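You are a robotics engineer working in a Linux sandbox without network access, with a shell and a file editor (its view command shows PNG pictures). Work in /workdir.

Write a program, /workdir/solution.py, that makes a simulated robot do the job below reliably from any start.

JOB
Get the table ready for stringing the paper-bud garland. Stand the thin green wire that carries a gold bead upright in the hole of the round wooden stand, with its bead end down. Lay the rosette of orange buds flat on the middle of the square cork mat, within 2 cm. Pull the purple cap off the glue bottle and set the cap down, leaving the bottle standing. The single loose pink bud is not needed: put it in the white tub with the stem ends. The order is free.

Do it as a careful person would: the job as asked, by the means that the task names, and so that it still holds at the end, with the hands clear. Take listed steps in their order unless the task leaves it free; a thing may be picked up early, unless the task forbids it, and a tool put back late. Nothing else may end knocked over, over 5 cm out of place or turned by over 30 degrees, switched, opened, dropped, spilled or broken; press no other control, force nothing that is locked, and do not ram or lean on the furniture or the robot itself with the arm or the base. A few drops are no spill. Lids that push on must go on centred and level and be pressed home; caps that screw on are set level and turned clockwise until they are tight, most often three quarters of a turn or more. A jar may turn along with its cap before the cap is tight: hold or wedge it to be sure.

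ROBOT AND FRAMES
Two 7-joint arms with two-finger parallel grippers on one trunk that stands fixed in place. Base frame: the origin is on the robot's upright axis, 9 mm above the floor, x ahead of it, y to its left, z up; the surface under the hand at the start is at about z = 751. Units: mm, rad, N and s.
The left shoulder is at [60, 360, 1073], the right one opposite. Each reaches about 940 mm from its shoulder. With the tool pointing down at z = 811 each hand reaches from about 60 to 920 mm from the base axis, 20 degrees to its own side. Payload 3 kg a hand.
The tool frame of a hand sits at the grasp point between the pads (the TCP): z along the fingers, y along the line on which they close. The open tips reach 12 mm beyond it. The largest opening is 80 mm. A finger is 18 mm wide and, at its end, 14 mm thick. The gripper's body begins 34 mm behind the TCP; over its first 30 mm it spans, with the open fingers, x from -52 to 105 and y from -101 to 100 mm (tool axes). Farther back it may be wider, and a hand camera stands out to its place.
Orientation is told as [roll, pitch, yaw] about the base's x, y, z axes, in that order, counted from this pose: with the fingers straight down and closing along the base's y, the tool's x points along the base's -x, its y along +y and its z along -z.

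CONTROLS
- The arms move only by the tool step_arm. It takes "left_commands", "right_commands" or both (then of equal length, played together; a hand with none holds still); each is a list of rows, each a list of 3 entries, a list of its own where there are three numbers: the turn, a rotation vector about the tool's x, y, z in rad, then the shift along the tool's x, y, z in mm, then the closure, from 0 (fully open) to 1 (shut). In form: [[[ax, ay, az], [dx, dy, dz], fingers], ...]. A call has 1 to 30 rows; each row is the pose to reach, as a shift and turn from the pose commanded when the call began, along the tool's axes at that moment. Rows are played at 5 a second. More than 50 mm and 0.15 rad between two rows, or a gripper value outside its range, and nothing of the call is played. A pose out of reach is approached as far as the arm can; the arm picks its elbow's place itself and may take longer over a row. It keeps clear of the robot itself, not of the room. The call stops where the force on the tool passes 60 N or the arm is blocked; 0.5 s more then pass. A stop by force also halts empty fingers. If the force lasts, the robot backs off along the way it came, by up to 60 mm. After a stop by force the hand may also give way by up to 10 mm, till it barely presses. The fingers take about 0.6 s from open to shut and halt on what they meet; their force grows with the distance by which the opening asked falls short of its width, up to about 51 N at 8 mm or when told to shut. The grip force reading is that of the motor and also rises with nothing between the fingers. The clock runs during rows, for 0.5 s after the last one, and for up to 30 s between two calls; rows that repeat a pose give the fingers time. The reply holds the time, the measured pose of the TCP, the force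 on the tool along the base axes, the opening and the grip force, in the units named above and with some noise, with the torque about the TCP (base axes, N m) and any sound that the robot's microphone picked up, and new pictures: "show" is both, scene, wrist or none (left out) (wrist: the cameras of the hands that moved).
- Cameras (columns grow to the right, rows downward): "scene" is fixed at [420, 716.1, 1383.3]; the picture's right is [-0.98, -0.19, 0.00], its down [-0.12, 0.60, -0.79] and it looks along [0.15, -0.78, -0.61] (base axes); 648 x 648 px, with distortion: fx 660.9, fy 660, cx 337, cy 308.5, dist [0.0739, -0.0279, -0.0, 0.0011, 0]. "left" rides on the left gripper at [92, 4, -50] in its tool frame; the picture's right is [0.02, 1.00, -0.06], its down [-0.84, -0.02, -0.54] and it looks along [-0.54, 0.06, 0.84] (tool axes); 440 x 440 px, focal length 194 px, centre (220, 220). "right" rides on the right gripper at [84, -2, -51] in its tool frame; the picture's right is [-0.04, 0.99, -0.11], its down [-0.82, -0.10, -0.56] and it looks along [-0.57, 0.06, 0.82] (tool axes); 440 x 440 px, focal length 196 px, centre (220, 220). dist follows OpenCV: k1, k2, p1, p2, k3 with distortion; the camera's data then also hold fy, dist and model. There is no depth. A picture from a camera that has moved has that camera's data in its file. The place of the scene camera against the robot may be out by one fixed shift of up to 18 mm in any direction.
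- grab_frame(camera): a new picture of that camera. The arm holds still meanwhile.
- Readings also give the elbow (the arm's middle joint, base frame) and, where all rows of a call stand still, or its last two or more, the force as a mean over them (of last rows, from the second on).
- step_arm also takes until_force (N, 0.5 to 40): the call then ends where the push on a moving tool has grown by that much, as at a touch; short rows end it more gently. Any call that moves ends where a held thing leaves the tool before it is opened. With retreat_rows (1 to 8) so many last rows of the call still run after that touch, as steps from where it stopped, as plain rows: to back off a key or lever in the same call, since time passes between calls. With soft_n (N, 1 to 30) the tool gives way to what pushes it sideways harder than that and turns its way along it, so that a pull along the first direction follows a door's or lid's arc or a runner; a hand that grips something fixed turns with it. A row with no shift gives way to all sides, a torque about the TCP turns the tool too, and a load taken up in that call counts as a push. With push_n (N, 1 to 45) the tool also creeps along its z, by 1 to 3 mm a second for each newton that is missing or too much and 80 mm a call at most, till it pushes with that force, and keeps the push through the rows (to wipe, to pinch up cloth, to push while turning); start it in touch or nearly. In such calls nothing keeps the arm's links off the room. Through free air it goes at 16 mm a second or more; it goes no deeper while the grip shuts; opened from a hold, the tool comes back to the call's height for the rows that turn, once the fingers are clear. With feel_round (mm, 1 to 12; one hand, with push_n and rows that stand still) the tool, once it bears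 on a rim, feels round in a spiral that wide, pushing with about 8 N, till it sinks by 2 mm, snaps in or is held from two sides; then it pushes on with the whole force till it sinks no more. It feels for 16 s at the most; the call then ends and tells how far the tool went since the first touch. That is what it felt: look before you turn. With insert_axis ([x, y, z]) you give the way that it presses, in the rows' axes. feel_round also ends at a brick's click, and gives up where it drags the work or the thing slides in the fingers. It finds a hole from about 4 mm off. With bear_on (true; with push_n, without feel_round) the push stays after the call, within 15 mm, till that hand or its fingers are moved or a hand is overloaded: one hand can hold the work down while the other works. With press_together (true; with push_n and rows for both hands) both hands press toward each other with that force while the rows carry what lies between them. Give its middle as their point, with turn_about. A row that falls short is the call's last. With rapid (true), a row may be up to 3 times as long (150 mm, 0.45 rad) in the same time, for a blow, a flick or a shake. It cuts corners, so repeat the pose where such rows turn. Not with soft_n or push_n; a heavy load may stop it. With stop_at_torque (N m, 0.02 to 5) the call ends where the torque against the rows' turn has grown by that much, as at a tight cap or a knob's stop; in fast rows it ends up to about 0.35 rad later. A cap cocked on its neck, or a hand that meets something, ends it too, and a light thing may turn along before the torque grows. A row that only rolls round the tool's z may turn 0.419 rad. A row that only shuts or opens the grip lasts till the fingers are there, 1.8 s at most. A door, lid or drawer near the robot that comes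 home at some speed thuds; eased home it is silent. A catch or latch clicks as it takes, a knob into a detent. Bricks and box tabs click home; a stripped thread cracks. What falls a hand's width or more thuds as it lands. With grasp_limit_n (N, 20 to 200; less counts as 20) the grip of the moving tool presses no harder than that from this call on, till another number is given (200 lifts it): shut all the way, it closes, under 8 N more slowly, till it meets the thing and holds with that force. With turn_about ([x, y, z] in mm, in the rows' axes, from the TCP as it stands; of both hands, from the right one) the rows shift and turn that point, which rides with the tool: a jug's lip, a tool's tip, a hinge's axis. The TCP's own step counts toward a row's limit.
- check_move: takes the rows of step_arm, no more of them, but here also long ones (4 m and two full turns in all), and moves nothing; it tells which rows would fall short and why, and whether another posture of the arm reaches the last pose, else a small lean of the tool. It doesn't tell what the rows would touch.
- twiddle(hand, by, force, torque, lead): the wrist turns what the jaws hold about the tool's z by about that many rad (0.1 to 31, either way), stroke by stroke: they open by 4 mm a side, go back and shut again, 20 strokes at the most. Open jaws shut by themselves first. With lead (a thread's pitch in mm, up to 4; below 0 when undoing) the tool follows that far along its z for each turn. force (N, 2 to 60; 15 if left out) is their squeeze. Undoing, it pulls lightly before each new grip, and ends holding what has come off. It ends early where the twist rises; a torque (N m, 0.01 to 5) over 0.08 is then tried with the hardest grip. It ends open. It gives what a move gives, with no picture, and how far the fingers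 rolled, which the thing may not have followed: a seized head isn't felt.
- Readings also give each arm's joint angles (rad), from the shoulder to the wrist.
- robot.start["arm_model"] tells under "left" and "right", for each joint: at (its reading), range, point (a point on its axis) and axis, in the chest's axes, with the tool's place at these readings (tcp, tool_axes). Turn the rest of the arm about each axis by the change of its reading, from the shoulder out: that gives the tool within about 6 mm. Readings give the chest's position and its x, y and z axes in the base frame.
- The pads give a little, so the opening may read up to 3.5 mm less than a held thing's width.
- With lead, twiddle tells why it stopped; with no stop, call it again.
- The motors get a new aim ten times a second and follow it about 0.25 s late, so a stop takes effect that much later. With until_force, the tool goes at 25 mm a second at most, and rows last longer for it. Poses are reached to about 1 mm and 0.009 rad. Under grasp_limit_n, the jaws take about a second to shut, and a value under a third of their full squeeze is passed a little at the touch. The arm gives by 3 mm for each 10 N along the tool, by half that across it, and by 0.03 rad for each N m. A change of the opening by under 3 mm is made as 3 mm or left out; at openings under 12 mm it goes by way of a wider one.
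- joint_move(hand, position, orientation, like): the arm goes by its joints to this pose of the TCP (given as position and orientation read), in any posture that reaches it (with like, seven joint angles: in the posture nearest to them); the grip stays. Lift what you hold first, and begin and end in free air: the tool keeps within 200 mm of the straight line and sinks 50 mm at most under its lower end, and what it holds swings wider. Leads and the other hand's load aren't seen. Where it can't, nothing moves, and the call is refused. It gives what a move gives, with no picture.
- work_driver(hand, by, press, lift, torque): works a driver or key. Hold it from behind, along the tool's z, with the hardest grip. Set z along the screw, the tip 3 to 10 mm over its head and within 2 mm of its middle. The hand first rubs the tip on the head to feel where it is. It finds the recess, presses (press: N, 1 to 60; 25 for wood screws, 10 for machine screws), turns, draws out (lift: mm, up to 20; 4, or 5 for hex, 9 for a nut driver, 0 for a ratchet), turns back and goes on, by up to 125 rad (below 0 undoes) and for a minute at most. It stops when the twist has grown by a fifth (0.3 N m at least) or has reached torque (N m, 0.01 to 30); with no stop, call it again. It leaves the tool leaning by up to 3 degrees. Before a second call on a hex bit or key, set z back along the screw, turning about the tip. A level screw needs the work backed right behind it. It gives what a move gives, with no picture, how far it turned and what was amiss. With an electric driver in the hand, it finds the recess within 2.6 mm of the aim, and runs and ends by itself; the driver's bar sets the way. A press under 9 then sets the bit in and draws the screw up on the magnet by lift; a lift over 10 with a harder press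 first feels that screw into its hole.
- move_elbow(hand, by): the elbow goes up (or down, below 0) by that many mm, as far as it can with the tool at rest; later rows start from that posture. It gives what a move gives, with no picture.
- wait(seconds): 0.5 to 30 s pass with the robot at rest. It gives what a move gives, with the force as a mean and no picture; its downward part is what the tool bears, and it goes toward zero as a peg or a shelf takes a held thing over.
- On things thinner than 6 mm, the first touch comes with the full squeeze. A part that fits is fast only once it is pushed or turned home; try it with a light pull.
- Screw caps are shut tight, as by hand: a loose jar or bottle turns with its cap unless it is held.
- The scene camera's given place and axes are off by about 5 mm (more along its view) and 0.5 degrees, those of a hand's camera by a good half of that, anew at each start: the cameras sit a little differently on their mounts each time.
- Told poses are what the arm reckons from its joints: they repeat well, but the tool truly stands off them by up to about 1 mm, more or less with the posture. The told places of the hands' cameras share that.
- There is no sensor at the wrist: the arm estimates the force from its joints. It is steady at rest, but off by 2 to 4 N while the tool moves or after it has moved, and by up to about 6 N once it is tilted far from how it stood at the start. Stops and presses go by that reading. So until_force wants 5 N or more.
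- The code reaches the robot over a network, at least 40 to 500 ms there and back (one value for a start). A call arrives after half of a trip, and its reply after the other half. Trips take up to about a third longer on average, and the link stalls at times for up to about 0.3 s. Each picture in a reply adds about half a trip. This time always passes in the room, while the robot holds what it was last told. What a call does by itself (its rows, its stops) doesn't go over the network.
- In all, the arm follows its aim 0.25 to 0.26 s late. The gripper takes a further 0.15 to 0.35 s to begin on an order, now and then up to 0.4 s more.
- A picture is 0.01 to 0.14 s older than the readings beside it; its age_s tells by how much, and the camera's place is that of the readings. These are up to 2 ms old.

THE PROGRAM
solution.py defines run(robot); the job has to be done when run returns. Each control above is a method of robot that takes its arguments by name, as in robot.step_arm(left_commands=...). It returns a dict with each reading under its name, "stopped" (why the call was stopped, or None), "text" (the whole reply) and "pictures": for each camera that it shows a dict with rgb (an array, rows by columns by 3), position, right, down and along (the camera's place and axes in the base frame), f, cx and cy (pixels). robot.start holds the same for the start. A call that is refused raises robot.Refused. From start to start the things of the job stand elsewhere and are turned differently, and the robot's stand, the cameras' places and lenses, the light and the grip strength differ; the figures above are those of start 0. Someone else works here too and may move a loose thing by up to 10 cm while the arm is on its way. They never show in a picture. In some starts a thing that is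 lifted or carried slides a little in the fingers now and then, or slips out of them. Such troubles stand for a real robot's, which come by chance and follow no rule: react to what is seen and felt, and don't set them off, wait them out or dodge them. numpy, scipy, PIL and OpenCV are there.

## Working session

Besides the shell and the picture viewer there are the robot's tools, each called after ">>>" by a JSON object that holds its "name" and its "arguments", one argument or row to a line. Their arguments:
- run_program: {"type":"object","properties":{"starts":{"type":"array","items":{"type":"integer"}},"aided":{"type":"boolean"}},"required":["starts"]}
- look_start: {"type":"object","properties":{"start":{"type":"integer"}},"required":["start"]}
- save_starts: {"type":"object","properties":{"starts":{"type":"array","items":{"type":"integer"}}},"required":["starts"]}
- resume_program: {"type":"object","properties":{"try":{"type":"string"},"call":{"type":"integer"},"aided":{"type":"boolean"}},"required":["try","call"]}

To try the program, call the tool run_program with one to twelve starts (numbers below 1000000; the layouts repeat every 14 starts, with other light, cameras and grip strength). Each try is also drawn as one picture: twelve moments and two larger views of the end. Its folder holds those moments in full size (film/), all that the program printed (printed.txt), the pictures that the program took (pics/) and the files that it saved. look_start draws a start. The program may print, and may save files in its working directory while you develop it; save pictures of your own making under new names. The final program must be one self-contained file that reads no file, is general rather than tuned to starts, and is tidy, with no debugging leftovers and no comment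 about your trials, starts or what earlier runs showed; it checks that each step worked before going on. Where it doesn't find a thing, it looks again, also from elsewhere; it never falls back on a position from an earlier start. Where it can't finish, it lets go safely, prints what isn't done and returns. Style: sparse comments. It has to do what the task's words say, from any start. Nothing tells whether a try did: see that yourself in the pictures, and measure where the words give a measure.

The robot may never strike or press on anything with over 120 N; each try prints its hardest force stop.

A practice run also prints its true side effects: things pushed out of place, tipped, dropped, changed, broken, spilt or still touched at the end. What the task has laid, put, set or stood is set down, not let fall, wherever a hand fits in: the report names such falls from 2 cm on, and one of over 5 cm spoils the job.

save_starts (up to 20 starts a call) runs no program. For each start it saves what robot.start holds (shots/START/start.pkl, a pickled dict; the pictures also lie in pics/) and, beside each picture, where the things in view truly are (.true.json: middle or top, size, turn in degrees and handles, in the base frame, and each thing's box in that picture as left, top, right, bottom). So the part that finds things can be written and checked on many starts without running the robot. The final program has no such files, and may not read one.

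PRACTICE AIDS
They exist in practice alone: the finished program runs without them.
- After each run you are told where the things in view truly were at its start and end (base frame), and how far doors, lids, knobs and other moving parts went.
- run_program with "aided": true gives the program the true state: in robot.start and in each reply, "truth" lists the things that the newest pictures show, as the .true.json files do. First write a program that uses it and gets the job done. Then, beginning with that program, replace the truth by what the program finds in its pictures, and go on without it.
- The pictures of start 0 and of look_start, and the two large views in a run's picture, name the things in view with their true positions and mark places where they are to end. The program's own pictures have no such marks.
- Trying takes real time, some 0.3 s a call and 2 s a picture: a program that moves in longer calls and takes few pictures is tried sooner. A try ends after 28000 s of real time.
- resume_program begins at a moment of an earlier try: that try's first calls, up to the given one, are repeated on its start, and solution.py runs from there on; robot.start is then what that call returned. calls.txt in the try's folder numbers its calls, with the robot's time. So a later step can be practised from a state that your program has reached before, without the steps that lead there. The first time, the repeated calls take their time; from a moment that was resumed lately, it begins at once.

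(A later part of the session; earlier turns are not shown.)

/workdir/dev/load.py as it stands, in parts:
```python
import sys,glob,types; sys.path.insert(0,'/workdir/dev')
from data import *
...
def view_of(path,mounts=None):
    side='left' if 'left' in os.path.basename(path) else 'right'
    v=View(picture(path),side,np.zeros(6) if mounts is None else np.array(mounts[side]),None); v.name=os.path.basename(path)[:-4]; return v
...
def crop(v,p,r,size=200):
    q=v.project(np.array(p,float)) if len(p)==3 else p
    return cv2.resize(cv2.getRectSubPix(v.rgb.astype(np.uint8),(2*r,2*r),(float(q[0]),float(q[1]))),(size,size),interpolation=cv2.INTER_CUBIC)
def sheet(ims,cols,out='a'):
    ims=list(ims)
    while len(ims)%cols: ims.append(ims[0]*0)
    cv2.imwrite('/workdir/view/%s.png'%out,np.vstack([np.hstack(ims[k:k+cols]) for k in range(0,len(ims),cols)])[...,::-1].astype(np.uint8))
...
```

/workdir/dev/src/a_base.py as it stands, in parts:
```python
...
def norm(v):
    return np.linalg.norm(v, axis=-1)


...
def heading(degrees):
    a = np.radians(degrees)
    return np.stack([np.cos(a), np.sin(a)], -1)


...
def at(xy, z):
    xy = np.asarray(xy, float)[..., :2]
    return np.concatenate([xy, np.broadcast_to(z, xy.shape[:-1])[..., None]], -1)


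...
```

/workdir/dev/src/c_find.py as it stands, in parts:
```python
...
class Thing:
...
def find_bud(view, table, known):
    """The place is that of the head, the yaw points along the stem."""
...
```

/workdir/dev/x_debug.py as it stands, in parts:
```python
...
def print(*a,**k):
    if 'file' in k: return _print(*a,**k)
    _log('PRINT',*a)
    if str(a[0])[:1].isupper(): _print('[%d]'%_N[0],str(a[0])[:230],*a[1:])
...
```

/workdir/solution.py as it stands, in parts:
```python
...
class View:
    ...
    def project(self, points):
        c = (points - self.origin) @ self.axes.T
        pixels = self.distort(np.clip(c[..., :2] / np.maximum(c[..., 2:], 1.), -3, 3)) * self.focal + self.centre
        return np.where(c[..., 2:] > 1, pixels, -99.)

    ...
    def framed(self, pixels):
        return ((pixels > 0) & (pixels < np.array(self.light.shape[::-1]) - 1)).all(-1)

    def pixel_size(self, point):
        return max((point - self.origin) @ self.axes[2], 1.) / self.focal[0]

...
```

View /workdir/view/a.png

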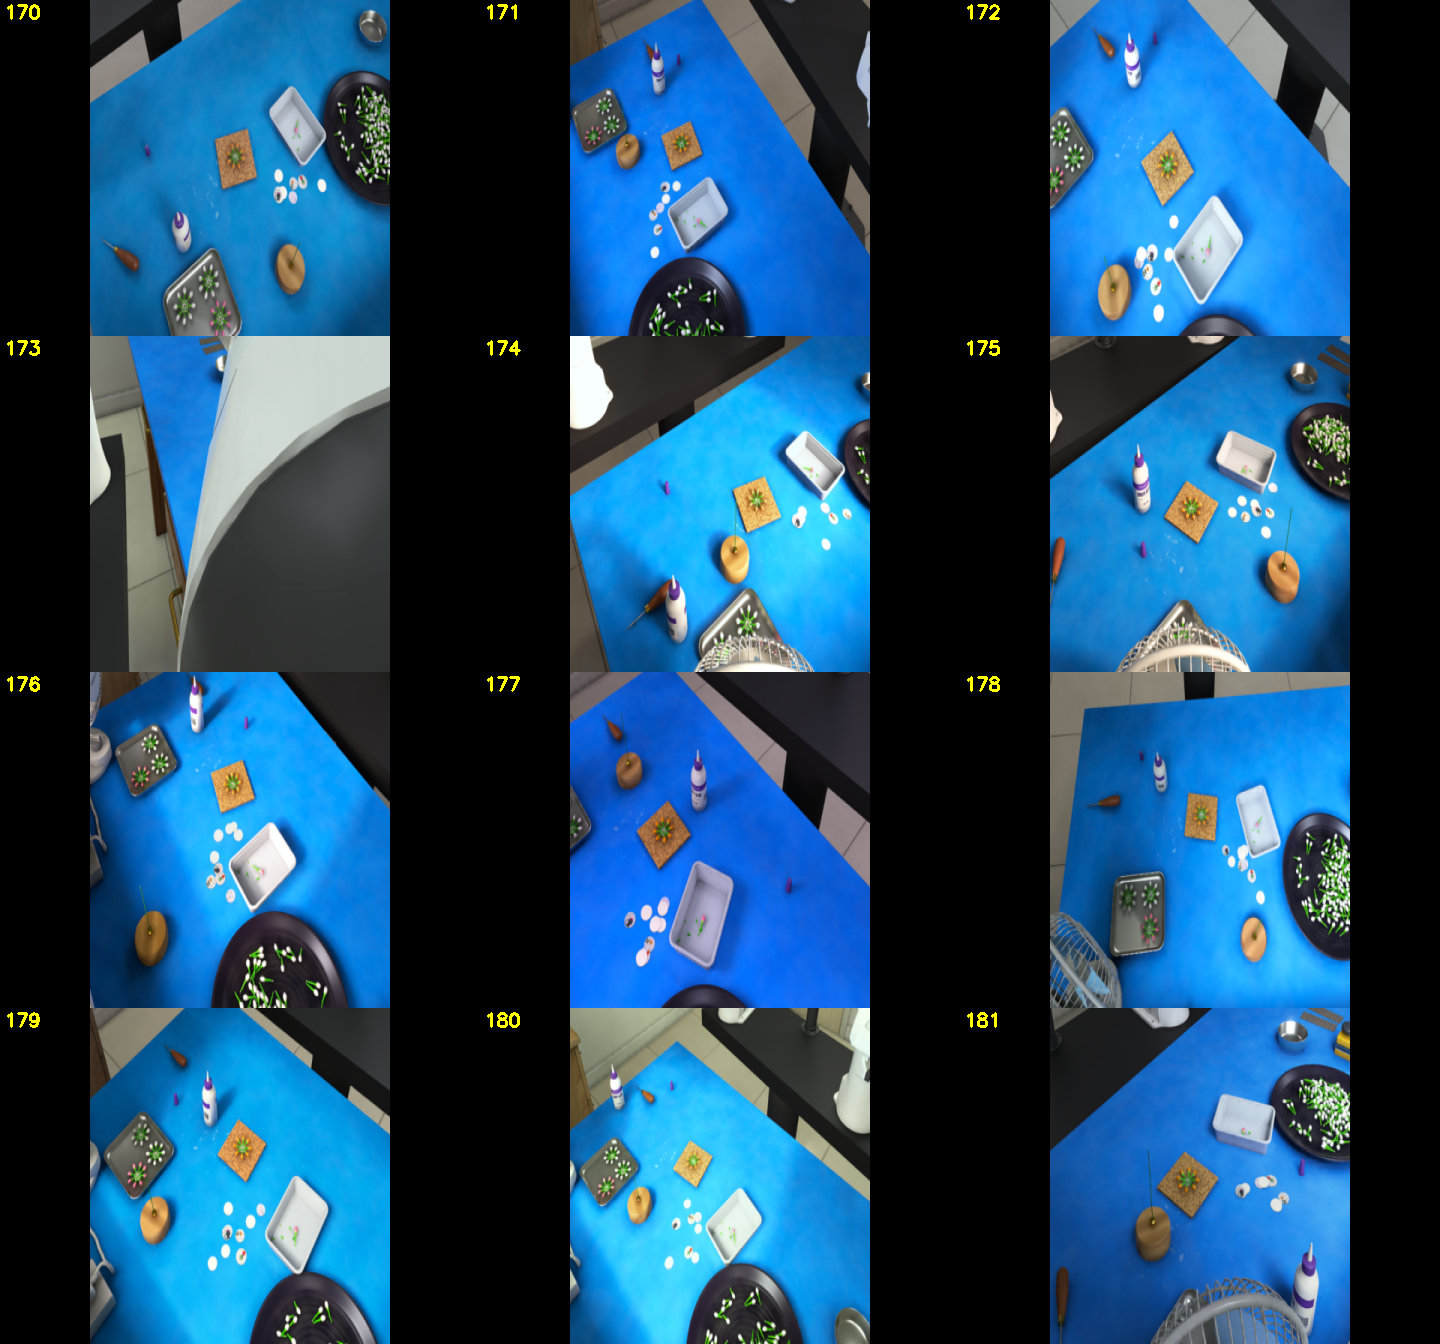

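>>> {"name": "run_program", "arguments": {
  "starts": [182,183,184,186,188,194,195,196,197,198,202,210]
}}

```text
start 182: the program ran to its end; ended at 647 s after 374 calls; force stops 0; side effects: none; picture: runs/065_start182/film.png
truly, at the start (base frame, mm): garland wire middle [477.0, 67.0, 755.0], turned -72.0 degrees; wire stand middle [920.0, -62.0, 765.0], turned 115.0 degrees; bud rosette middle [568.0, -70.0, 755.0], turned -78.0 degrees; cork mat top [670.0, -25.0, 757.0], turned -91.0 degrees; glue bottle middle [809.0, -97.0, 813.0], turned 62.0 degrees; dyed paper bud middle [493.0, 314.0, 754.0], turned -68.0 degrees; white tub middle [713.0, 153.0, 767.0], turned -98.0 degrees; awl middle [618.0, -356.0, 758.0], turned -92.0 degrees; glue cap middle [809.0, -97.0, 867.0], turned 62.0 degrees; bud rosette middle [827.0, -266.0, 759.0], turned -75.0 degrees; bud rosette middle [829.0, -200.0, 759.0], turned -92.0 degrees; desk fan vanes middle [970.0, -325.0, 942.0], turned to 0.0 degrees (shut 0.0, open 180.0); cork mat middle [670.0, -25.0, 754.0], turned -88.0 degrees; medium-stemmed paper bud middle [769.0, 307.0, 759.0], turned 57.0 degrees; steel tray middle [858.0, -234.0, 758.0], turned -92.0 degrees; long-stemmed paper bud middle [788.0, 290.0, 758.0], turned -17.0 degrees
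truly, at the end (base frame, mm): garland wire middle [915.0, -87.0, 826.0], turned 132.0 degrees; wire stand middle [915.0, -87.0, 765.0], turned 112.0 degrees; bud rosette middle [670.0, -25.0, 761.0], turned -63.0 degrees; cork mat top [669.0, -25.0, 757.0], turned -91.0 degrees; glue bottle middle [808.0, -95.0, 813.0], turned 62.0 degrees; dyed paper bud middle [718.0, 142.0, 756.0], turned -70.0 degrees; white tub middle [713.0, 153.0, 767.0], turned -98.0 degrees; awl middle [618.0, -356.0, 758.0], turned -92.0 degrees; steel dish middle [686.0, 518.0, 764.0], turned -92.0 degrees
truly, parts that move: desk fan vanes turns from 0 (shut) to 180 (open) degrees: 0 at the start, 0 to 0 on the way, 0 at the end; desk fan speed dial turns from 0 (shut) to 120 (open) degrees: 0 at the start, 0 to 0 on the way, 0 at the end
Could not put the bottle back: the bottle slid in the fingers.
Could not put the bottle back: the bottle slid in the fingers.
The table is ready.

start 183: the program ran to its end; ended at 598 s after 330 calls; force stops 0; side effects: none; picture: runs/065_start183/film.png
truly, at the start (base frame, mm): garland wire middle [426.0, 105.0, 768.0], turned -102.0 degrees; wire stand middle [857.0, 15.0, 778.0], turned -86.0 degrees; bud rosette middle [391.0, -43.0, 768.0], turned 36.0 degrees; cork mat top [612.0, 15.0, 770.0], turned -79.0 degrees; glue bottle middle [749.0, -305.0, 826.0], turned 161.0 degrees; dyed paper bud middle [428.0, 307.0, 767.0], turned -49.0 degrees; white tub middle [639.0, 212.0, 780.0], turned -80.0 degrees; white card disc middle [716.0, 148.0, 764.0], turned -89.0 degrees; white card disc middle [720.0, 138.0, 765.0], turned -89.0 degrees; white card disc middle [715.0, 103.0, 765.0], turned -48.0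 degrees; glue cap middle [749.0, -305.0, 880.0], turned 161.0 degrees; printed card disc middle [757.0, 173.0, 764.0], turned -64.0 degrees; short-stemmed paper bud middle [742.0, 307.0, 772.0], turned -107.0 degrees; medium-stemmed paper bud middle [700.0, 360.0, 772.0], turned 61.0 degrees; long-stemmed paper bud middle [719.0, 344.0, 772.0], turned -13.0 degrees; medium-stemmed paper bud middle [723.0, 351.0, 772.0], turned -33.0 degrees
truly, at the end (base frame, mm): garland wire middle [858.0, 15.0, 839.0], turned 50.0 degrees; wire stand middle [858.0, 15.0, 778.0], turned -86.0 degrees; bud rosette middle [614.0, 15.0, 774.0], turned 41.0 degrees; cork mat top [612.0, 15.0, 770.0], turned -79.0 degrees; glue bottle middle [749.0, -304.0, 826.0], turned 166.0 degrees; dyed paper bud middle [641.0, 202.0, 768.0], turned -79.0 degrees; white tub middle [639.0, 212.0, 780.0], turned -80.0 degrees; steel dish middle [604.0, 566.0, 779.0], turned -89.0 degrees; awl middle [588.0, -311.0, 772.0], turned -89.0 degrees; medium-stemmed paper bud middle [709.0, 433.0, 772.0], turned -39.0 degrees
truly, parts that move: desk fan vanes turns from 0 (shut) to 180 (open) degrees: 0 at the start, 0 to 0 on the way, 0 at the end; thread drawer slides from 0 (shut) to 300 (open) mm: 0 at the start, 0 to 0 on the way, 0 at the end; desk fan speed dial turns from 0 (shut) to 120 (open) degrees: 0 at the start, 0 to 0 on the way, 0 at the end
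Could not pull the cap off and set it down: the bottle slid in the fingers.
Could not put the bottle back: the bottle slid in the fingers.
The table is ready.

start 184: the program ran to its end; ended at 570 s after 302 calls; force stops 0; side effects: none; picture: runs/065_start184/film.png
truly, at the start (base frame, mm): garland wire middle [465.0, 61.0, 771.0], turned -105.0 degrees; wire stand middle [912.0, -39.0, 780.0], turned 3.0 degrees; bud rosette middle [372.0, -15.0, 771.0], turned 68.0 degrees; cork mat top [672.0, -60.0, 772.0], turned -114.0 degrees; glue bottle middle [717.0, -254.0, 828.0], turned -129.0 degrees; dyed paper bud middle [598.0, 368.0, 769.0], turned 126.0 degrees; white tub middle [729.0, 119.0, 782.0], turned -86.0 degrees; glue cap middle [717.0, -254.0, 882.0], turned -129.0 degrees; awl middle [639.0, -397.0, 774.0], turned -148.0 degrees; desk fan vanes middle [944.0, -368.0, 957.0], turned to 0.0 degrees (shut 0.0, open 180.0); bud rosette middle [804.0, -303.0, 775.0], turned -77.0 degrees; bud rosette middle [808.0, -237.0, 775.0], turned -94.0 degrees; steel tray middle [835.0, -272.0, 773.0], turned -94.0 degrees; medium-stemmed paper bud middle [766.0, 272.0, 774.0], turned 55.0 degrees; bud rosette middle [867.0, -243.0, 774.0], turned -60.0 degrees; long-stemmed paper bud middle [785.0, 254.0, 774.0], turned -19.0 degrees
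truly, at the end (base frame, mm): garland wire middle [907.0, -56.0, 841.0], turned 125.0 degrees; wire stand middle [907.0, -56.0, 780.0], turned 7.0 degrees; bud rosette middle [671.0, -58.0, 777.0], turned 85.0 degrees; cork mat top [673.0, -60.0, 772.0], turned -114.0 degrees; glue bottle middle [717.0, -255.0, 828.0], turned -129.0 degrees; dyed paper bud middle [720.0, 132.0, 770.0], turned 126.0 degrees; white tub middle [729.0, 119.0, 782.0], turned -86.0 degrees; glue cap middle [540.0, -262.0, 778.0], turned -142.0 degrees; awl middle [640.0, -398.0, 774.0], turned -149.0 degrees; steel dish middle [691.0, 485.0, 779.0], turned -94.0 degrees
truly, parts that move: desk fan vanes turns from 0 (shut) to 180 (open) degrees: 0 at the start, 0 to 0 on the way, 0 at the end; thread drawer slides from 0 (shut) to 300 (open) mm: 0 at the start, 0 to 0 on the way, 0 at the end; desk fan speed dial turns from 0 (shut) to 120 (open) degrees: 0 at the start, 0 to 0 on the way, 0 at the end
The table is ready.

start 186: the program ran to its end; ended at 1593 s after 917 calls; force stops 0; side effects: glue/cap tipped; glue/cap on the floor; glue/cap was dropped, not set down; picture: runs/065_start186/film.png
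truly, at the start (base frame, mm): garland wire middle [486.0, 53.0, 770.0], turned -86.0 degrees; wire stand middle [915.0, 20.0, 780.0], turned -117.0 degrees; bud rosette middle [449.0, -54.0, 770.0], turned 6.0 degrees; cork mat top [690.0, -24.0, 772.0], turned -98.0 degrees; glue bottle middle [643.0, -230.0, 828.0], turned 83.0 degrees; dyed paper bud middle [601.0, 242.0, 769.0], turned -126.0 degrees; white tub middle [713.0, 152.0, 782.0], turned -90.0 degrees; glue cap middle [643.0, -230.0, 882.0], turned 83.0 degrees; awl middle [661.0, -370.0, 774.0], turned -88.0 degrees; cork mat middle [690.0, -24.0, 769.0], turned -95.0 degrees; bud rosette middle [860.0, -199.0, 774.0], turned -88.0 degrees; bud rosette middle [864.0, -265.0, 774.0], turned -71.0 degrees; steel tray middle [891.0, -230.0, 773.0], turned -88.0 degrees; bud rosette middle [920.0, -197.0, 774.0], turned -54.0 degrees; desk fan vanes middle [1010.0, -313.0, 957.0], turned to 0.0 degrees (shut 0.0, open 180.0); medium-stemmed paper bud middle [762.0, 303.0, 774.0], turned 62.0 degrees
truly, at the end (base frame, mm): garland wire middle [906.0, 52.0, 841.0], turned 73.0 degrees; wire stand middle [906.0, 52.0, 780.0], turned -115.0 degrees; bud rosette middle [692.0, -20.0, 776.0], turned 10.0 degrees; cork mat top [690.0, -23.0, 772.0], turned -98.0 degrees; glue bottle middle [644.0, -230.0, 828.0], turned 83.0 degrees; dyed paper bud middle [702.0, 146.0, 770.0], turned -151.0 degrees; white tub middle [712.0, 152.0, 782.0], turned -90.0 degrees; steel dish middle [663.0, 506.0, 780.0], turned -88.0 degrees; awl middle [661.0, -370.0, 774.0], turned -88.0 degrees
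truly, parts that move: desk fan vanes turns from 0 (shut) to 180 (open) degrees: 0 at the start, 0 to 0 on the way, 0 at the end; thread drawer slides from 0 (shut) to 300 (open) mm: 0 at the start, 0 to 0 on the way, 0 at the end; desk fan speed dial turns from 0 (shut) to 120 (open) degrees: 0 at the start, 0 to 0 on the way, 0 at the end
Could not put the pink bud in the tub: the bud is not where it was.
Could not put the pink bud in the tub: the bud is not to be seen.
Could not put the pink bud in the tub: the bud is not to be seen.
Could not put the pink bud in the tub: the bud is not to be seen.
Could not put the pink bud in the tub: the bud is not to be seen.
Could not put the pink bud in the tub: the bud is not to be seen.
Could not put the pink bud in the tub: the bud is not to be seen.
Could not pull the cap off and set it down: the right hand stopped (right hand): the held thing left the tool.
Could not pull the cap off and set it down: the cap is not to be seen.
Could not pull the cap off and set it down: the cap is not to be seen.
Could not pull the cap off and set it down: the cap is not to be seen.
Could not pull the cap off and set it down: the cap is not to be seen.
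Could not pull the cap off and set it down: the cap is not to be seen.
Could not pull the cap off and set it down: the cap is not to be seen.
Could not pull the cap off and set it down: the cap is not to be seen.
Not done: put the pink bud in the tub; pull the cap off and set it down.

start 188: the program ran to its end; ended at 671 s after 372 calls; force stops 0; side effects: none; picture: runs/065_start188/film.png
truly, at the start (base frame, mm): garland wire middle [397.0, 49.0, 759.0], turned -74.0 degrees; wire stand middle [686.0, -168.0, 769.0], turned -90.0 degrees; bud rosette middle [448.0, -36.0, 759.0], turned -100.0 degrees; cork mat top [620.0, -48.0, 761.0], turned -107.0 degrees; glue bottle middle [704.0, -327.0, 817.0], turned -87.0 degrees; dyed paper bud middle [526.0, 229.0, 757.0], turned -129.0 degrees; white tub middle [651.0, 140.0, 771.0], turned -83.0 degrees; glue cap middle [704.0, -327.0, 870.0], turned -87.0 degrees; awl middle [644.0, -368.0, 762.0], turned -92.0 degrees; cork mat middle [620.0, -48.0, 758.0], turned -104.0 degrees; medium-stemmed paper bud middle [687.0, 300.0, 762.0], turned 61.0 degrees; white card disc middle [702.0, 46.0, 755.0], turned -123.0 degrees; long-stemmed paper bud middle [707.0, 284.0, 762.0], turned -13.0 degrees; printed card disc middle [730.0, 103.0, 755.0], turned -76.0 degrees; white card disc middle [709.0, 32.0, 755.0], turned -116.0 degrees; medium-stemmed paper bud middle [711.0, 291.0, 762.0], turned -33.0 degrees
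truly, at the end (base frame, mm): garland wire middle [688.0, -167.0, 829.0], turned 131.0 degrees; wire stand middle [687.0, -168.0, 769.0], turned -90.0 degrees; bud rosette middle [620.0, -49.0, 765.0], turned -89.0 degrees; cork mat top [620.0, -48.0, 761.0], turned -107.0 degrees; glue bottle middle [703.0, -330.0, 817.0], turned -88.0 degrees; dyed paper bud middle [640.0, 132.0, 758.0], turned -140.0 degrees; white tub middle [651.0, 140.0, 771.0], turned -83.0 degrees; steel dish middle [589.0, 504.0, 769.0], turned -88.0 degrees; printed card strip middle [609.0, 655.0, 755.0], turned -84.0 degrees; glue cap middle [460.0, -222.0, 767.0], turned -87.0 degrees; awl middle [643.0, -368.0, 762.0], turned -91.0 degrees; printed card strip middle [610.0, 710.0, 755.0], turned -91.0 degrees; punch button middle [734.0, 584.0, 799.0], slid to -0.0 (shut 0.0, open 8.0)
truly, parts that move: desk fan vanes turns from 0 (shut) to 180 (open) degrees: 0 at the start, 0 to 0 on the way, 0 at the end; punch button slides from 0 (shut) to 8 (open) mm: -0 at the start, -0 to -0 on the way, -0 at the end; desk fan speed dial turns from 0 (shut) to 120 (open) degrees: 0 at the start, 0 to 0 on the way, 0 at the end
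Could not pull the cap off and set it down: the bottle slid in the fingers.
Could not pull the cap off and set it down: the bottle slid in the fingers.
The table is ready.

start 194: the program ran to its end; ended at 449 s after 263 calls; force stops 0; side effects: none; picture: runs/065_start194/film.png
truly, at the start (base frame, mm): garland wire middle [464.0, 136.0, 765.0], turned -89.0 degrees; wire stand middle [851.0, 52.0, 775.0], turned -100.0 degrees; bud rosette middle [443.0, 11.0, 765.0], turned 97.0 degrees; cork mat top [658.0, 70.0, 767.0], turned -76.0 degrees; glue bottle middle [752.0, -287.0, 823.0], turned 159.0 degrees; dyed paper bud middle [394.0, 450.0, 763.0], turned 47.0 degrees; white tub middle [673.0, 289.0, 777.0], turned -93.0 degrees; glue cap middle [752.0, -287.0, 877.0], turned 159.0 degrees; awl middle [661.0, -258.0, 768.0], turned -84.0 degrees; cork mat middle [658.0, 70.0, 764.0], turned -73.0 degrees; medium-stemmed paper bud middle [712.0, 421.0, 768.0], turned 66.0 degrees; long-stemmed paper bud middle [733.0, 406.0, 768.0], turned -8.0 degrees; medium-stemmed paper bud middle [736.0, 413.0, 768.0], turned -28.0 degrees; printed card disc middle [732.0, 190.0, 761.0], turned -45.0 degrees; white card disc middle [747.0, 210.0, 761.0], turned -84.0 degrees; short-stemmed paper bud middle [759.0, 371.0, 769.0], turned -102.0 degrees
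truly, at the end (base frame, mm): garland wire middle [852.0, 52.0, 836.0], turned 54.0 degrees; wire stand middle [852.0, 52.0, 775.0], turned -100.0 degrees; bud rosette middle [658.0, 69.0, 771.0], turned 90.0 degrees; cork mat top [658.0, 70.0, 767.0], turned -76.0 degrees; glue bottle middle [752.0, -288.0, 823.0], turned 159.0 degrees; dyed paper bud middle [679.0, 298.0, 765.0], turned 59.0 degrees; white tub middle [672.0, 289.0, 777.0], turned -93.0 degrees; steel dish middle [598.0, 617.0, 775.0], turned -84.0 degrees; medium-stemmed paper bud middle [715.0, 494.0, 769.0], turned -34.0 degrees
truly, parts that move: desk fan vanes turns from 0 (shut) to 180 (open) degrees: 0 at the start, 0 to 0 on the way, 0 at the end; paper drawer slides from 0 (shut) to 300 (open) mm: 0 at the start, 0 to 0 on the way, 0 at the end; desk fan speed dial turns from 0 (shut) to 120 (open) degrees: 0 at the start, 0 to 0 on the way, 0 at the end
The table is ready.

start 195: the program ran to its end; ended at 408 s after 261 calls; force stops 0; side effects: none; picture: runs/065_start195/film.png
truly, at the start (base frame, mm): garland wire middle [302.0, -11.0, 772.0], turned -79.0 degrees; wire stand middle [516.0, -205.0, 782.0], turned 60.0 degrees; bud rosette middle [345.0, -230.0, 772.0], turned 97.0 degrees; cork mat top [506.0, -81.0, 774.0], turned -92.0 degrees; glue bottle middle [807.0, -136.0, 830.0], turned -83.0 degrees; dyed paper bud middle [507.0, 204.0, 770.0], turned -50.0 degrees; white tub middle [541.0, 100.0, 784.0], turned -69.0 degrees; desk fan vanes middle [807.0, -386.0, 958.0], turned to 0.0 degrees (shut 0.0, open 180.0); bud rosette middle [663.0, -330.0, 776.0], turned -74.0 degrees; bud rosette middle [663.0, -264.0, 776.0],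 turned -91.0 degrees; steel tray middle [693.0, -297.0, 775.0], turned -91.0 degrees; bud rosette middle [723.0, -266.0, 776.0], turned -57.0 degrees; glue cap middle [807.0, -136.0, 883.0], turned -83.0 degrees; desk fan speed dial middle [800.0, -380.0, 815.0], turned to 0.0 degrees (shut 0.0, open 120.0); awl middle [470.0, -387.0, 775.0], turned -38.0 degrees; desk fan middle [848.0, -419.0, 911.0], turned -129.0 degrees
truly, at the end (base frame, mm): garland wire middle [518.0, -205.0, 842.0], turned 83.0 degrees; wire stand middle [517.0, -205.0, 782.0], turned 60.0 degrees; bud rosette middle [506.0, -80.0, 778.0], turned 106.0 degrees; cork mat top [506.0, -81.0, 774.0], turned -92.0 degrees; glue bottle middle [809.0, -137.0, 830.0], turned -82.0 degrees; dyed paper bud middle [538.0, 88.0, 771.0], turned -98.0 degrees; white tub middle [541.0, 100.0, 784.0], turned -69.0 degrees; steel dish middle [504.0, 451.0, 782.0], turned -91.0 degrees; awl middle [470.0, -387.0, 775.0], turned -38.0 degrees; printed card strip middle [531.0, 600.0, 768.0], turned -87.0 degrees; punch button middle [652.0, 523.0, 812.0], slid to -0.0 (shut 0.0, open 8.0); disc punch middle [666.0, 523.0, 788.0], turned -91.0 degrees; medium-stemmed paper bud middle [604.0, 314.0, 775.0], turned -41.0 degrees; long-stemmed paper bud middle [614.0, 340.0, 776.0], turned -163.0 degrees; medium-stemmed paper bud middle [629.0, 324.0, 782.0], turned -121.0 degrees; long-stemmed paper bud middle [635.0, 340.0, 779.0], turned -132.0 degrees
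truly, parts that move: desk fan vanes turns from 0 (shut) to 180 (open) degrees: 0 at the start, 0 to 0 on the way, 0 at the end; desk fan speed dial turns from 0 (shut) to 120 (open) degrees: 0 at the start, 0 to 0 on the way, 0 at the end; punch button slides from 0 (shut) to 8 (open) mm: -0 at the start, -0 to -0 on the way, -0 at the end
The table is ready.

start 196: the program ran to its end; ended at 480 s after 317 calls; force stops 0; side effects: none; picture: runs/065_start196/film.png
truly, at the start (base frame, mm): garland wire middle [477.0, 67.0, 755.0], turned -72.0 degrees; wire stand middle [920.0, -62.0, 765.0], turned 115.0 degrees; bud rosette middle [568.0, -70.0, 755.0], turned -78.0 degrees; cork mat top [670.0, -25.0, 757.0], turned -91.0 degrees; glue bottle middle [809.0, -97.0, 813.0], turned 62.0 degrees; dyed paper bud middle [493.0, 314.0, 754.0], turned -68.0 degrees; white tub middle [713.0, 153.0, 767.0], turned -98.0 degrees; glue cap middle [809.0, -97.0, 867.0], turned 62.0 degrees; awl middle [618.0, -356.0, 758.0], turned -92.0 degrees; cork mat middle [670.0, -25.0, 754.0], turned -88.0 degrees; medium-stemmed paper bud middle [769.0, 307.0, 759.0], turned 57.0 degrees; long-stemmed paper bud middle [788.0, 290.0, 758.0], turned -17.0 degrees; medium-stemmed paper bud middle [792.0, 297.0, 759.0], turned -37.0 degrees; steel dish middle [686.0, 518.0, 764.0], turned -92.0 degrees; medium-stemmed paper bud middle [787.0, 352.0, 759.0], turned -72.0 degrees; medium-stemmed paper bud middle [784.0, 379.0, 759.0], turned -43.0 degrees
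truly, at the end (base frame, mm): garland wire middle [910.0, -92.0, 826.0], turned 133.0 degrees; wire stand middle [910.0, -92.0, 765.0], turned 112.0 degrees; bud rosette middle [669.0, -28.0, 761.0], turned -65.0 degrees; cork mat top [669.0, -25.0, 757.0], turned -91.0 degrees; glue bottle middle [811.0, -96.0, 813.0], turned 62.0 degrees; dyed paper bud middle [718.0, 142.0, 756.0], turned -69.0 degrees; white tub middle [713.0, 153.0, 767.0], turned -98.0 degrees; awl middle [618.0, -356.0, 758.0], turned -92.0 degrees; steel dish middle [686.0, 518.0, 764.0], turned -92.0 degrees
truly, parts that move: desk fan vanes turns from 0 (shut) to 180 (open) degrees: 0 at the start, 0 to 0 on the way, 0 at the end; desk fan speed dial turns from 0 (shut) to 120 (open) degrees: 0 at the start, 0 to 0 on the way, 0 at the end
The table is ready.

start 197: the program ran to its end; ended at 524 s after 325 calls; force stops 0; side effects: none; picture: runs/065_start197/film.png
truly, at the start (base frame, mm): garland wire middle [426.0, 105.0, 768.0], turned -102.0 degrees; wire stand middle [857.0, 15.0, 778.0], turned -86.0 degrees; bud rosette middle [391.0, -43.0, 768.0], turned 36.0 degrees; cork mat top [612.0, 15.0, 770.0], turned -79.0 degrees; glue bottle middle [749.0, -305.0, 826.0], turned 161.0 degrees; dyed paper bud middle [428.0, 307.0, 767.0], turned -49.0 degrees; white tub middle [639.0, 212.0, 780.0], turned -80.0 degrees; glue cap middle [749.0, -305.0, 880.0], turned 161.0 degrees; awl middle [588.0, -311.0, 772.0], turned -89.0 degrees; white card disc middle [716.0, 148.0, 764.0], turned -89.0 degrees; medium-stemmed paper bud middle [700.0, 360.0, 772.0], turned 61.0 degrees; white card disc middle [720.0, 138.0, 765.0], turned -89.0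 degrees; long-stemmed paper bud middle [719.0, 344.0, 772.0], turned -13.0 degrees; short-stemmed paper bud middle [742.0, 307.0, 772.0], turned -107.0 degrees; medium-stemmed paper bud middle [723.0, 351.0, 772.0], turned -33.0 degrees; white card disc middle [715.0, 103.0, 765.0], turned -48.0 degrees
truly, at the end (base frame, mm): garland wire middle [857.0, 15.0, 839.0], turned 48.0 degrees; wire stand middle [857.0, 15.0, 778.0], turned -86.0 degrees; bud rosette middle [612.0, 13.0, 774.0], turned 72.0 degrees; cork mat top [612.0, 15.0, 770.0], turned -79.0 degrees; glue bottle middle [740.0, -316.0, 826.0], turned 160.0 degrees; dyed paper bud middle [639.0, 200.0, 768.0], turned -95.0 degrees; white tub middle [639.0, 213.0, 780.0], turned -80.0 degrees; steel dish middle [604.0, 566.0, 779.0], turned -89.0 degrees; awl middle [587.0, -311.0, 771.0], turned -88.0 degrees; medium-stemmed paper bud middle [709.0, 433.0, 772.0], turned -39.0 degrees
truly, parts that move: desk fan vanes turns from 0 (shut) to 180 (open) degrees: 0 at the start, 0 to 0 on the way, 0 at the end; thread drawer slides from 0 (shut) to 300 (open) mm: 0 at the start, 0 to 0 on the way, 0 at the end; desk fan speed dial turns from 0 (shut) to 120 (open) degrees: 0 at the start, 0 to 0 on the way, 0 at the end
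Could not put the bottle back: the bottle slid in the fingers.
Could not put the bottle back: the bottle slid in the fingers.
The table is ready.

start 198: the program ran to its end; ended at 494 s after 309 calls; force stops 0; side effects: none; picture: runs/065_start198/film.png
truly, at the start (base frame, mm): garland wire middle [465.0, 61.0, 771.0], turned -105.0 degrees; wire stand middle [912.0, -39.0, 780.0], turned 3.0 degrees; bud rosette middle [372.0, -15.0, 771.0], turned 68.0 degrees; cork mat top [672.0, -60.0, 772.0], turned -114.0 degrees; glue bottle middle [717.0, -255.0, 828.0], turned -129.0 degrees; dyed paper bud middle [598.0, 367.0, 769.0], turned 126.0 degrees; white tub middle [729.0, 119.0, 782.0], turned -86.0 degrees; glue cap middle [717.0, -255.0, 882.0], turned -129.0 degrees; awl middle [639.0, -398.0, 774.0], turned -148.0 degrees; bud rosette middle [804.0, -303.0, 775.0], turned -77.0 degrees; bud rosette middle [808.0, -238.0, 775.0], turned -94.0 degrees; steel tray middle [835.0, -273.0, 773.0], turned -94.0 degrees; cork mat middle [672.0, -60.0, 769.0], turned -111.0 degrees; desk fan vanes middle [944.0, -368.0, 957.0], turned to 0.0 degrees (shut 0.0, open 180.0); bud rosette middle [867.0, -243.0, 774.0], turned -60.0 degrees; medium-stemmed paper bud middle [767.0, 271.0, 774.0], turned 55.0 degrees
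truly, at the end (base frame, mm): garland wire middle [908.0, -63.0, 841.0], turned 160.0 degrees; wire stand middle [908.0, -64.0, 780.0], turned 11.0 degrees; bud rosette middle [672.0, -60.0, 777.0], turned 53.0 degrees; cork mat top [673.0, -60.0, 772.0], turned -114.0 degrees; glue bottle middle [716.0, -255.0, 828.0], turned -129.0 degrees; dyed paper bud middle [723.0, 130.0, 770.0], turned 123.0 degrees; white tub middle [731.0, 120.0, 782.0], turned -86.0 degrees; glue cap middle [541.0, -257.0, 778.0], turned -139.0 degrees; awl middle [640.0, -399.0, 774.0], turned -149.0 degrees; steel dish middle [691.0, 485.0, 779.0], turned -94.0 degrees
truly, parts that move: desk fan vanes turns from 0 (shut) to 180 (open) degrees: 0 at the start, 0 to 0 on the way, 0 at the end; paper drawer slides from 0 (shut) to 300 (open) mm: 57.4 at the start, 57.4 to 57.4 on the way, 57.4 at the end; thread drawer slides from 0 (shut) to 300 (open) mm: 0 at the start, 0 to 0 on the way, 0 at the end; desk fan speed dial turns from 0 (shut) to 120 (open) degrees: 0 at the start, 0 to 0 on the way, 0 at the end
The table is ready.

start 202: the program ran to its end; ended at 563 s after 341 calls; force stops 0; side effects: none; picture: runs/065_start202/film.png
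truly, at the start (base frame, mm): garland wire middle [397.0, 49.0, 759.0], turned -74.0 degrees; wire stand middle [686.0, -168.0, 769.0], turned -90.0 degrees; bud rosette middle [448.0, -36.0, 759.0], turned -100.0 degrees; cork mat top [620.0, -48.0, 761.0], turned -107.0 degrees; glue bottle middle [704.0, -327.0, 817.0], turned -87.0 degrees; dyed paper bud middle [526.0, 229.0, 757.0], turned -129.0 degrees; white tub middle [651.0, 140.0, 771.0], turned -83.0 degrees; printed card disc middle [730.0, 103.0, 755.0], turned -76.0 degrees; short-stemmed paper bud middle [731.0, 247.0, 763.0], turned -107.0 degrees; printed card disc middle [758.0, 103.0, 755.0], turned -88.0 degrees; printed card disc middle [771.0, 142.0, 755.0], turned -56.0 degrees; short-stemmed paper bud middle [752.0, 243.0, 763.0], turned 154.0 degrees; white card disc middle [702.0, 46.0, 755.0], turned -123.0 degrees; short-stemmed paper bud middle [752.0, 252.0, 762.0], turned -18.0 degrees; short-stemmed paper bud middle [773.0, 246.0, 764.0], turned -6.0 degrees; long-stemmed paper bud middle [707.0, 284.0, 762.0], turned -13.0 degrees
truly, at the end (base frame, mm): garland wire middle [687.0, -168.0, 829.0], turned 148.0 degrees; wire stand middle [686.0, -168.0, 769.0], turned -90.0 degrees; bud rosette middle [620.0, -48.0, 765.0], turned -105.0 degrees; cork mat top [620.0, -48.0, 761.0], turned -107.0 degrees; glue bottle middle [704.0, -329.0, 817.0], turned -88.0 degrees; dyed paper bud middle [639.0, 131.0, 758.0], turned -145.0 degrees; white tub middle [650.0, 140.0, 771.0], turned -83.0 degrees; steel dish middle [589.0, 504.0, 769.0], turned -88.0 degrees; glue cap middle [460.0, -240.0, 767.0], turned -87.0 degrees; printed card strip middle [609.0, 655.0, 755.0], turned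 -84.0 degrees; awl middle [643.0, -368.0, 762.0], turned -91.0 degrees; printed card strip middle [610.0, 710.0, 755.0], turned -91.0 degrees; punch button middle [734.0, 584.0, 799.0], slid to -0.0 (shut 0.0, open 8.0); medium-stemmed paper bud middle [696.0, 373.0, 762.0], turned -39.0 degrees
truly, parts that move: desk fan vanes turns from 0 (shut) to 180 (open) degrees: 0 at the start, 0 to 0 on the way, 0 at the end; punch button slides from 0 (shut) to 8 (open) mm: -0 at the start, -0 to -0 on the way, -0 at the end; desk fan speed dial turns from 0 (shut) to 120 (open) degrees: 0 at the start, 0 to 0 on the way, 0 at the end
Could not pull the cap off and set it down: the bottle slid in the fingers.
Could not stand the wire in its hole: the right hand stopped in row 5 (right hand): the held thing left the tool.
The table is ready.

start 210: the program ran to its end; ended at 609 s after 346 calls; force stops 0; side effects: none; picture: runs/065_start210/film.png
truly, at the start (base frame, mm): garland wire middle [477.0, 67.0, 755.0], turned -72.0 degrees; wire stand middle [920.0, -62.0, 765.0], turned 115.0 degrees; bud rosette middle [568.0, -70.0, 755.0], turned -78.0 degrees; cork mat top [670.0, -25.0, 757.0], turned -91.0 degrees; glue bottle middle [809.0, -97.0, 813.0], turned 62.0 degrees; dyed paper bud middle [493.0, 314.0, 754.0], turned -68.0 degrees; white tub middle [713.0, 153.0, 767.0], turned -98.0 degrees; glue cap middle [809.0, -97.0, 867.0], turned 62.0 degrees; awl middle [618.0, -356.0, 758.0], turned -92.0 degrees; cork mat middle [670.0, -25.0, 754.0], turned -88.0 degrees; medium-stemmed paper bud middle [769.0, 307.0, 759.0], turned 57.0 degrees; long-stemmed paper bud middle [788.0, 290.0, 758.0], turned -17.0 degrees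; steel dish middle [686.0, 518.0, 764.0], turned -92.0 degrees; medium-stemmed paper bud middle [792.0, 297.0, 759.0], turned -37.0 degrees; medium-stemmed paper bud middle [784.0, 379.0, 759.0], turned -43.0 degrees; medium-stemmed paper bud middle [787.0, 352.0, 759.0], turned -72.0 degrees
truly, at the end (base frame, mm): garland wire middle [911.0, -92.0, 826.0], turned 133.0 degrees; wire stand middle [911.0, -92.0, 765.0], turned 112.0 degrees; bud rosette middle [671.0, -26.0, 761.0], turned -62.0 degrees; cork mat top [670.0, -25.0, 757.0], turned -91.0 degrees; glue bottle middle [810.0, -99.0, 813.0], turned 62.0 degrees; dyed paper bud middle [717.0, 146.0, 756.0], turned -69.0 degrees; white tub middle [713.0, 153.0, 767.0], turned -98.0 degrees; awl middle [618.0, -356.0, 758.0], turned -92.0 degrees; glue cap middle [541.0, -241.0, 763.0], turned 63.0 degrees; steel dish middle [686.0, 518.0, 764.0], turned -92.0 degrees
truly, parts that move: desk fan vanes turns from 0 (shut) to 180 (open) degrees: 0 at the start, 0 to 0 on the way, 0 at the end; desk fan speed dial turns from 0 (shut) to 120 (open) degrees: 0 at the start, 0 to 0 on the way, 0 at the end
Could not stand the wire in its hole: the right hand stopped in row 5 (right hand): the held thing left the tool.
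The table is ready.
```

```bash
cd /workdir && cp solution.py dev/final_065.py && cp -r dev/src dev/src_065 && grep -n "def find_bud" -A32 dev/src/c_find.py && cat > dev/t3.py <<'E'
import sys; sys.path.insert(0,'/workdir/dev')
from load import *
fs=sorted(glob.glob('/workdir/runs/065_start186/pics/*.png'),key=lambda f:int(os.path.basename(f).split('_')[0]))
ims=[]
p=np.array([712,152,772.])
for f in fs[13:45]:
    v=view_of(f)
    if not v.framed(v.project(p)): continue
    r=int(40/v.pixel_size(p)); im=crop(v,p,r,200).copy(); cv2.putText(im,v.name,(2,12),0,.4,(255,0,0)); ims.append(im)
sheet(ims[:10],5)
E
python dev/t3.py
```

```text
166:def find_bud(view, table, known):
167-    """The place is that of the head, the yaw points along the stem."""
168-    yaws = np.arange(0, 360, 4.)
169-    for middle, _ in view.spots(view.pink, table + BUD_RADIUS, 8, 160):
170-        base, ground = bed(view, view.on_plane(middle, table + BUD_RADIUS), known)
171-        z = table + base + BUD_RADIUS
172-        xy = view.on_plane(middle, z)
173-        colours = view.read(view.rgb, at(xy + circles((1, 9, 11, 13, 15, 17, 19, 21), len(yaws)), z))
174-        red, green, blue = colours.transpose(2, 0, 1) / (colours.max(-1) + 10)
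175-        magenta, stem = (red + blue) / 2 - green, (green - np.maximum(red, blue))[1:].mean(0)
176-        head = magenta[0].mean() - np.percentile(magenta[1], 85)
177-        stem -= np.maximum(np.roll(stem, 8), np.roll(stem, -8))
178-        yaw = bearing(np.maximum(stem - .6 * stem.max(), 0) @ heading(yaws))
179-        around = view.read(ground, at(xy + circles((11, 15, 20)), z)).mean()
180-        score = ramp(head, .04, .14) * ramp(stem.max(), .04, .12) * ramp(around, .5, .8)
181-        score *= ramp(view.read(view.warm, at(xy + circles((.5, 2)), z)).mean(), .7, .3)
182-        yield Thing('bud', xy, yaw, base, score * apart(xy, known, 'rosette'))
183-
184-
185-def thin_lines(view, image, bead, first, last):
186-    """How clearly a thin dark line runs toward the bead, between those distances from it, at each of the yaws."""
187-    run = np.arange(first, last, 2.)
188-    line = at(bead[:2] - circles(run, len(FINE_YAWS)), bead[2] - run[:, None] * WIRE_SLOPE)
189-    side = at(heading(FINE_YAWS + 90), 0.) * (1.5 + 1.7 * view.pixel_size(bead))
190-    left, centre, right = (view.read(image, line + k * side) for k in (-1, 0, 1))
191-    dips = np.clip((np.minimum(left, right) - centre) / (centre + 40), -.1, .15).mean(0)
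192-    return ndimage.gaussian_filter1d(dips - np.median(dips), 1, mode='wrap')
193-
194-
195-def wires_on_cloth(view, table, known):
196-    z = table + BEAD_RADIUS
197-    for middle, _ in view.spots(view.gold, z, 20, 200):
198-        xy = view.on_plane(middle, z)
```

View /workdir/view/a.png

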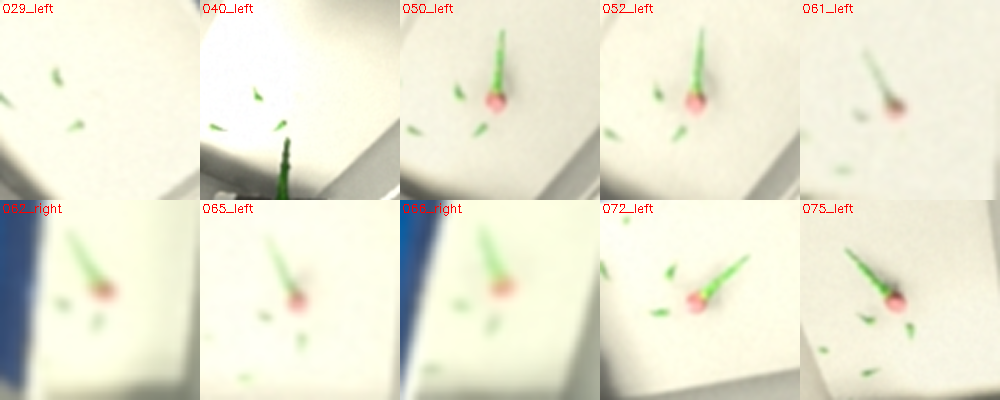

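```bash
cd /workdir && cat > dev/t3.py <<'E'
import sys; sys.path.insert(0,'/workdir/dev')
from load import *
fs=sorted(glob.glob('/workdir/runs/065_start186/pics/*.png'),key=lambda f:int(os.path.basename(f).split('_')[0]))
K={'tub':Thing('tub',np.array([713.,152]),-90)}
for f in fs[3:25]:
    v=view_of(f); n=int(v.name[:3]); p=np.array([712,152,772.]) if n>45 else at(np.array([601,242])-11*heading(-126),769.)
    q=v.project(p)
    if not v.framed(q): continue
    r=int(9/v.pixel_size(p))+1; W=cv2.getRectSubPix(v.rgb,(2*r+1,2*r+1),(round(q[0]),round(q[1]))).reshape(-1,3)
    k=(W[:,0]-W[:,1]).argmax()
    print(v.name,W[k],np.median(W,0),[(s.xy.round(),round(s.score,2)) for s in find_bud(v,766,K) if norm(s.xy-p[:2])<15])
E
python dev/t3.py; sed -n 126,165p dev/src/c_find.py
```

```text
002_left [213. 149. 166.] [ 62. 156. 208.] [(array([613., 251.]), np.float32(1.0))]
003_right [212. 169. 184.] [ 56. 176. 237.] [(array([605., 256.]), np.float32(1.0))]
006_left [224. 154. 165.] [ 52. 150. 202.] [(array([611., 254.]), np.float32(1.0))]
009_left [216. 142. 145.] [ 54. 142. 190.] [(array([608., 252.]), np.float32(0.92))]
010_right [238. 174. 174.] [ 49. 194. 251.] [(array([604., 254.]), np.float32(1.0))]
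013_left [249. 163. 166.] [ 61. 172. 230.] [(array([607., 250.]), np.float32(1.0))]
014_right [189. 169. 191.] [ 63. 173. 234.] []
022_left [245. 148. 147.] [ 52. 157. 214.] [(array([611., 253.]), np.float32(0.65))]
024_left [251. 152. 153.] [ 52. 156. 204.] [(array([612., 254.]), np.float32(0.59))]
026_left [220. 117. 114.] [ 41. 115. 158.] [(array([614., 255.]), np.float32(0.28))]
029_left [239. 146. 151.] [ 56. 155. 207.] [(array([610., 253.]), np.float32(1.0))]
040_left [ 53. 179. 252.] [ 44. 181. 255.] []
050_left [241. 161. 150.] [233. 227. 203.] []
052_left [249. 175. 166.] [240. 230. 207.] []
061_left [211. 172. 157.] [244. 241. 223.] []
062_right [212. 167. 139.] [254. 254. 225.] []
065_left [225. 168. 154.] [254. 252. 228.] []
066_right [235. 187. 159.] [248. 248. 217.] []
072_left [248. 164. 153.] [248. 240. 215.] []
075_left [254. 173. 164.] [240. 232. 208.] []
077_left [252. 173. 168.] [228. 220. 198.] [(array([710., 152.]), np.float32(0.0))]
        xy = places[best]
    yaw = -np.degrees(np.angle(waves[best])) / 8
    orange = view.read(view.warm, at(xy + np.multiply.outer((21.5, 23.5), heading(yaw + np.arange(8) * 45)), z))
    even = abs(waves[best]) / (rings[:, best].std() + 5)
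    return xy, yaw, ramp(orange.mean(), .15, .5) * ramp(even, .2, .5)


def rosette_on_cork(view, xy, z):
    """Goes by the green star, as the heads hardly show on cork: place, yaw, score."""
    greenness = (view.rgb[..., 1] - view.rgb[..., 0]) / (view.rgb[..., :2].sum(2) + 10)
    radii = np.sqrt(np.linspace(2, 21 ** 2, 16))
    for _ in range(4):
        patch = xy + circles(radii, 64)
        star = view.read(greenness, at(patch, z)) - np.median(view.read(greenness, at(xy + circles((28, 31)), z)))
        xy = np.average(patch.reshape(-1, 2), 0, star.clip(1e-6).ravel())
    yaw = -np.degrees(np.angle(np.fft.fft(star[radii > 9].mean(0))[8])) / 8
    cork = view.read(view.warm, at(xy + circles((24, 27)), z)).mean()
    return xy, yaw, ramp(star[radii < 15].mean(), .03, .09) * ramp(cork, .6, .9)


def find_rosette(view, table, known):
    """The yaw points along one of its eight buds."""
    green = cv2.GaussianBlur(view.read(view.green, at(GRID.xy, table + 6)), (0, 0), 9 / GRID.step)
    for cells in blobs((green >= cv2.dilate(green, disc(5))) & (green > .05)):
        middle = GRID.corner + GRID.step * cells.mean(0)
        base, ground = bed(view, middle, known)
        z = table + base + ROSETTE_TOP / 2
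        if view.read(ground, at(middle + circles((34, 38)), z)).mean() < .3:
            continue
        for reader in (rosette_on_cloth, rosette_on_cork)[:1 + (base == MAT_TOP)]:
            xy, yaw, score = reader(view, middle, z)
            around = view.read(ground, at(xy + circles((32, 36)), z)).mean()
            yield Thing('rosette', xy, yaw, base, score * ramp(around, .3, .7))


def apart(xy, known, *kinds):
    reaches = {'rosette': ROSETTE_RADIUS + 6, 'bud': BUD_RADIUS + 6}
    return np.all([norm(xy - known[kind].xy) > reaches[kind] for kind in kinds if kind in known], 0)
```

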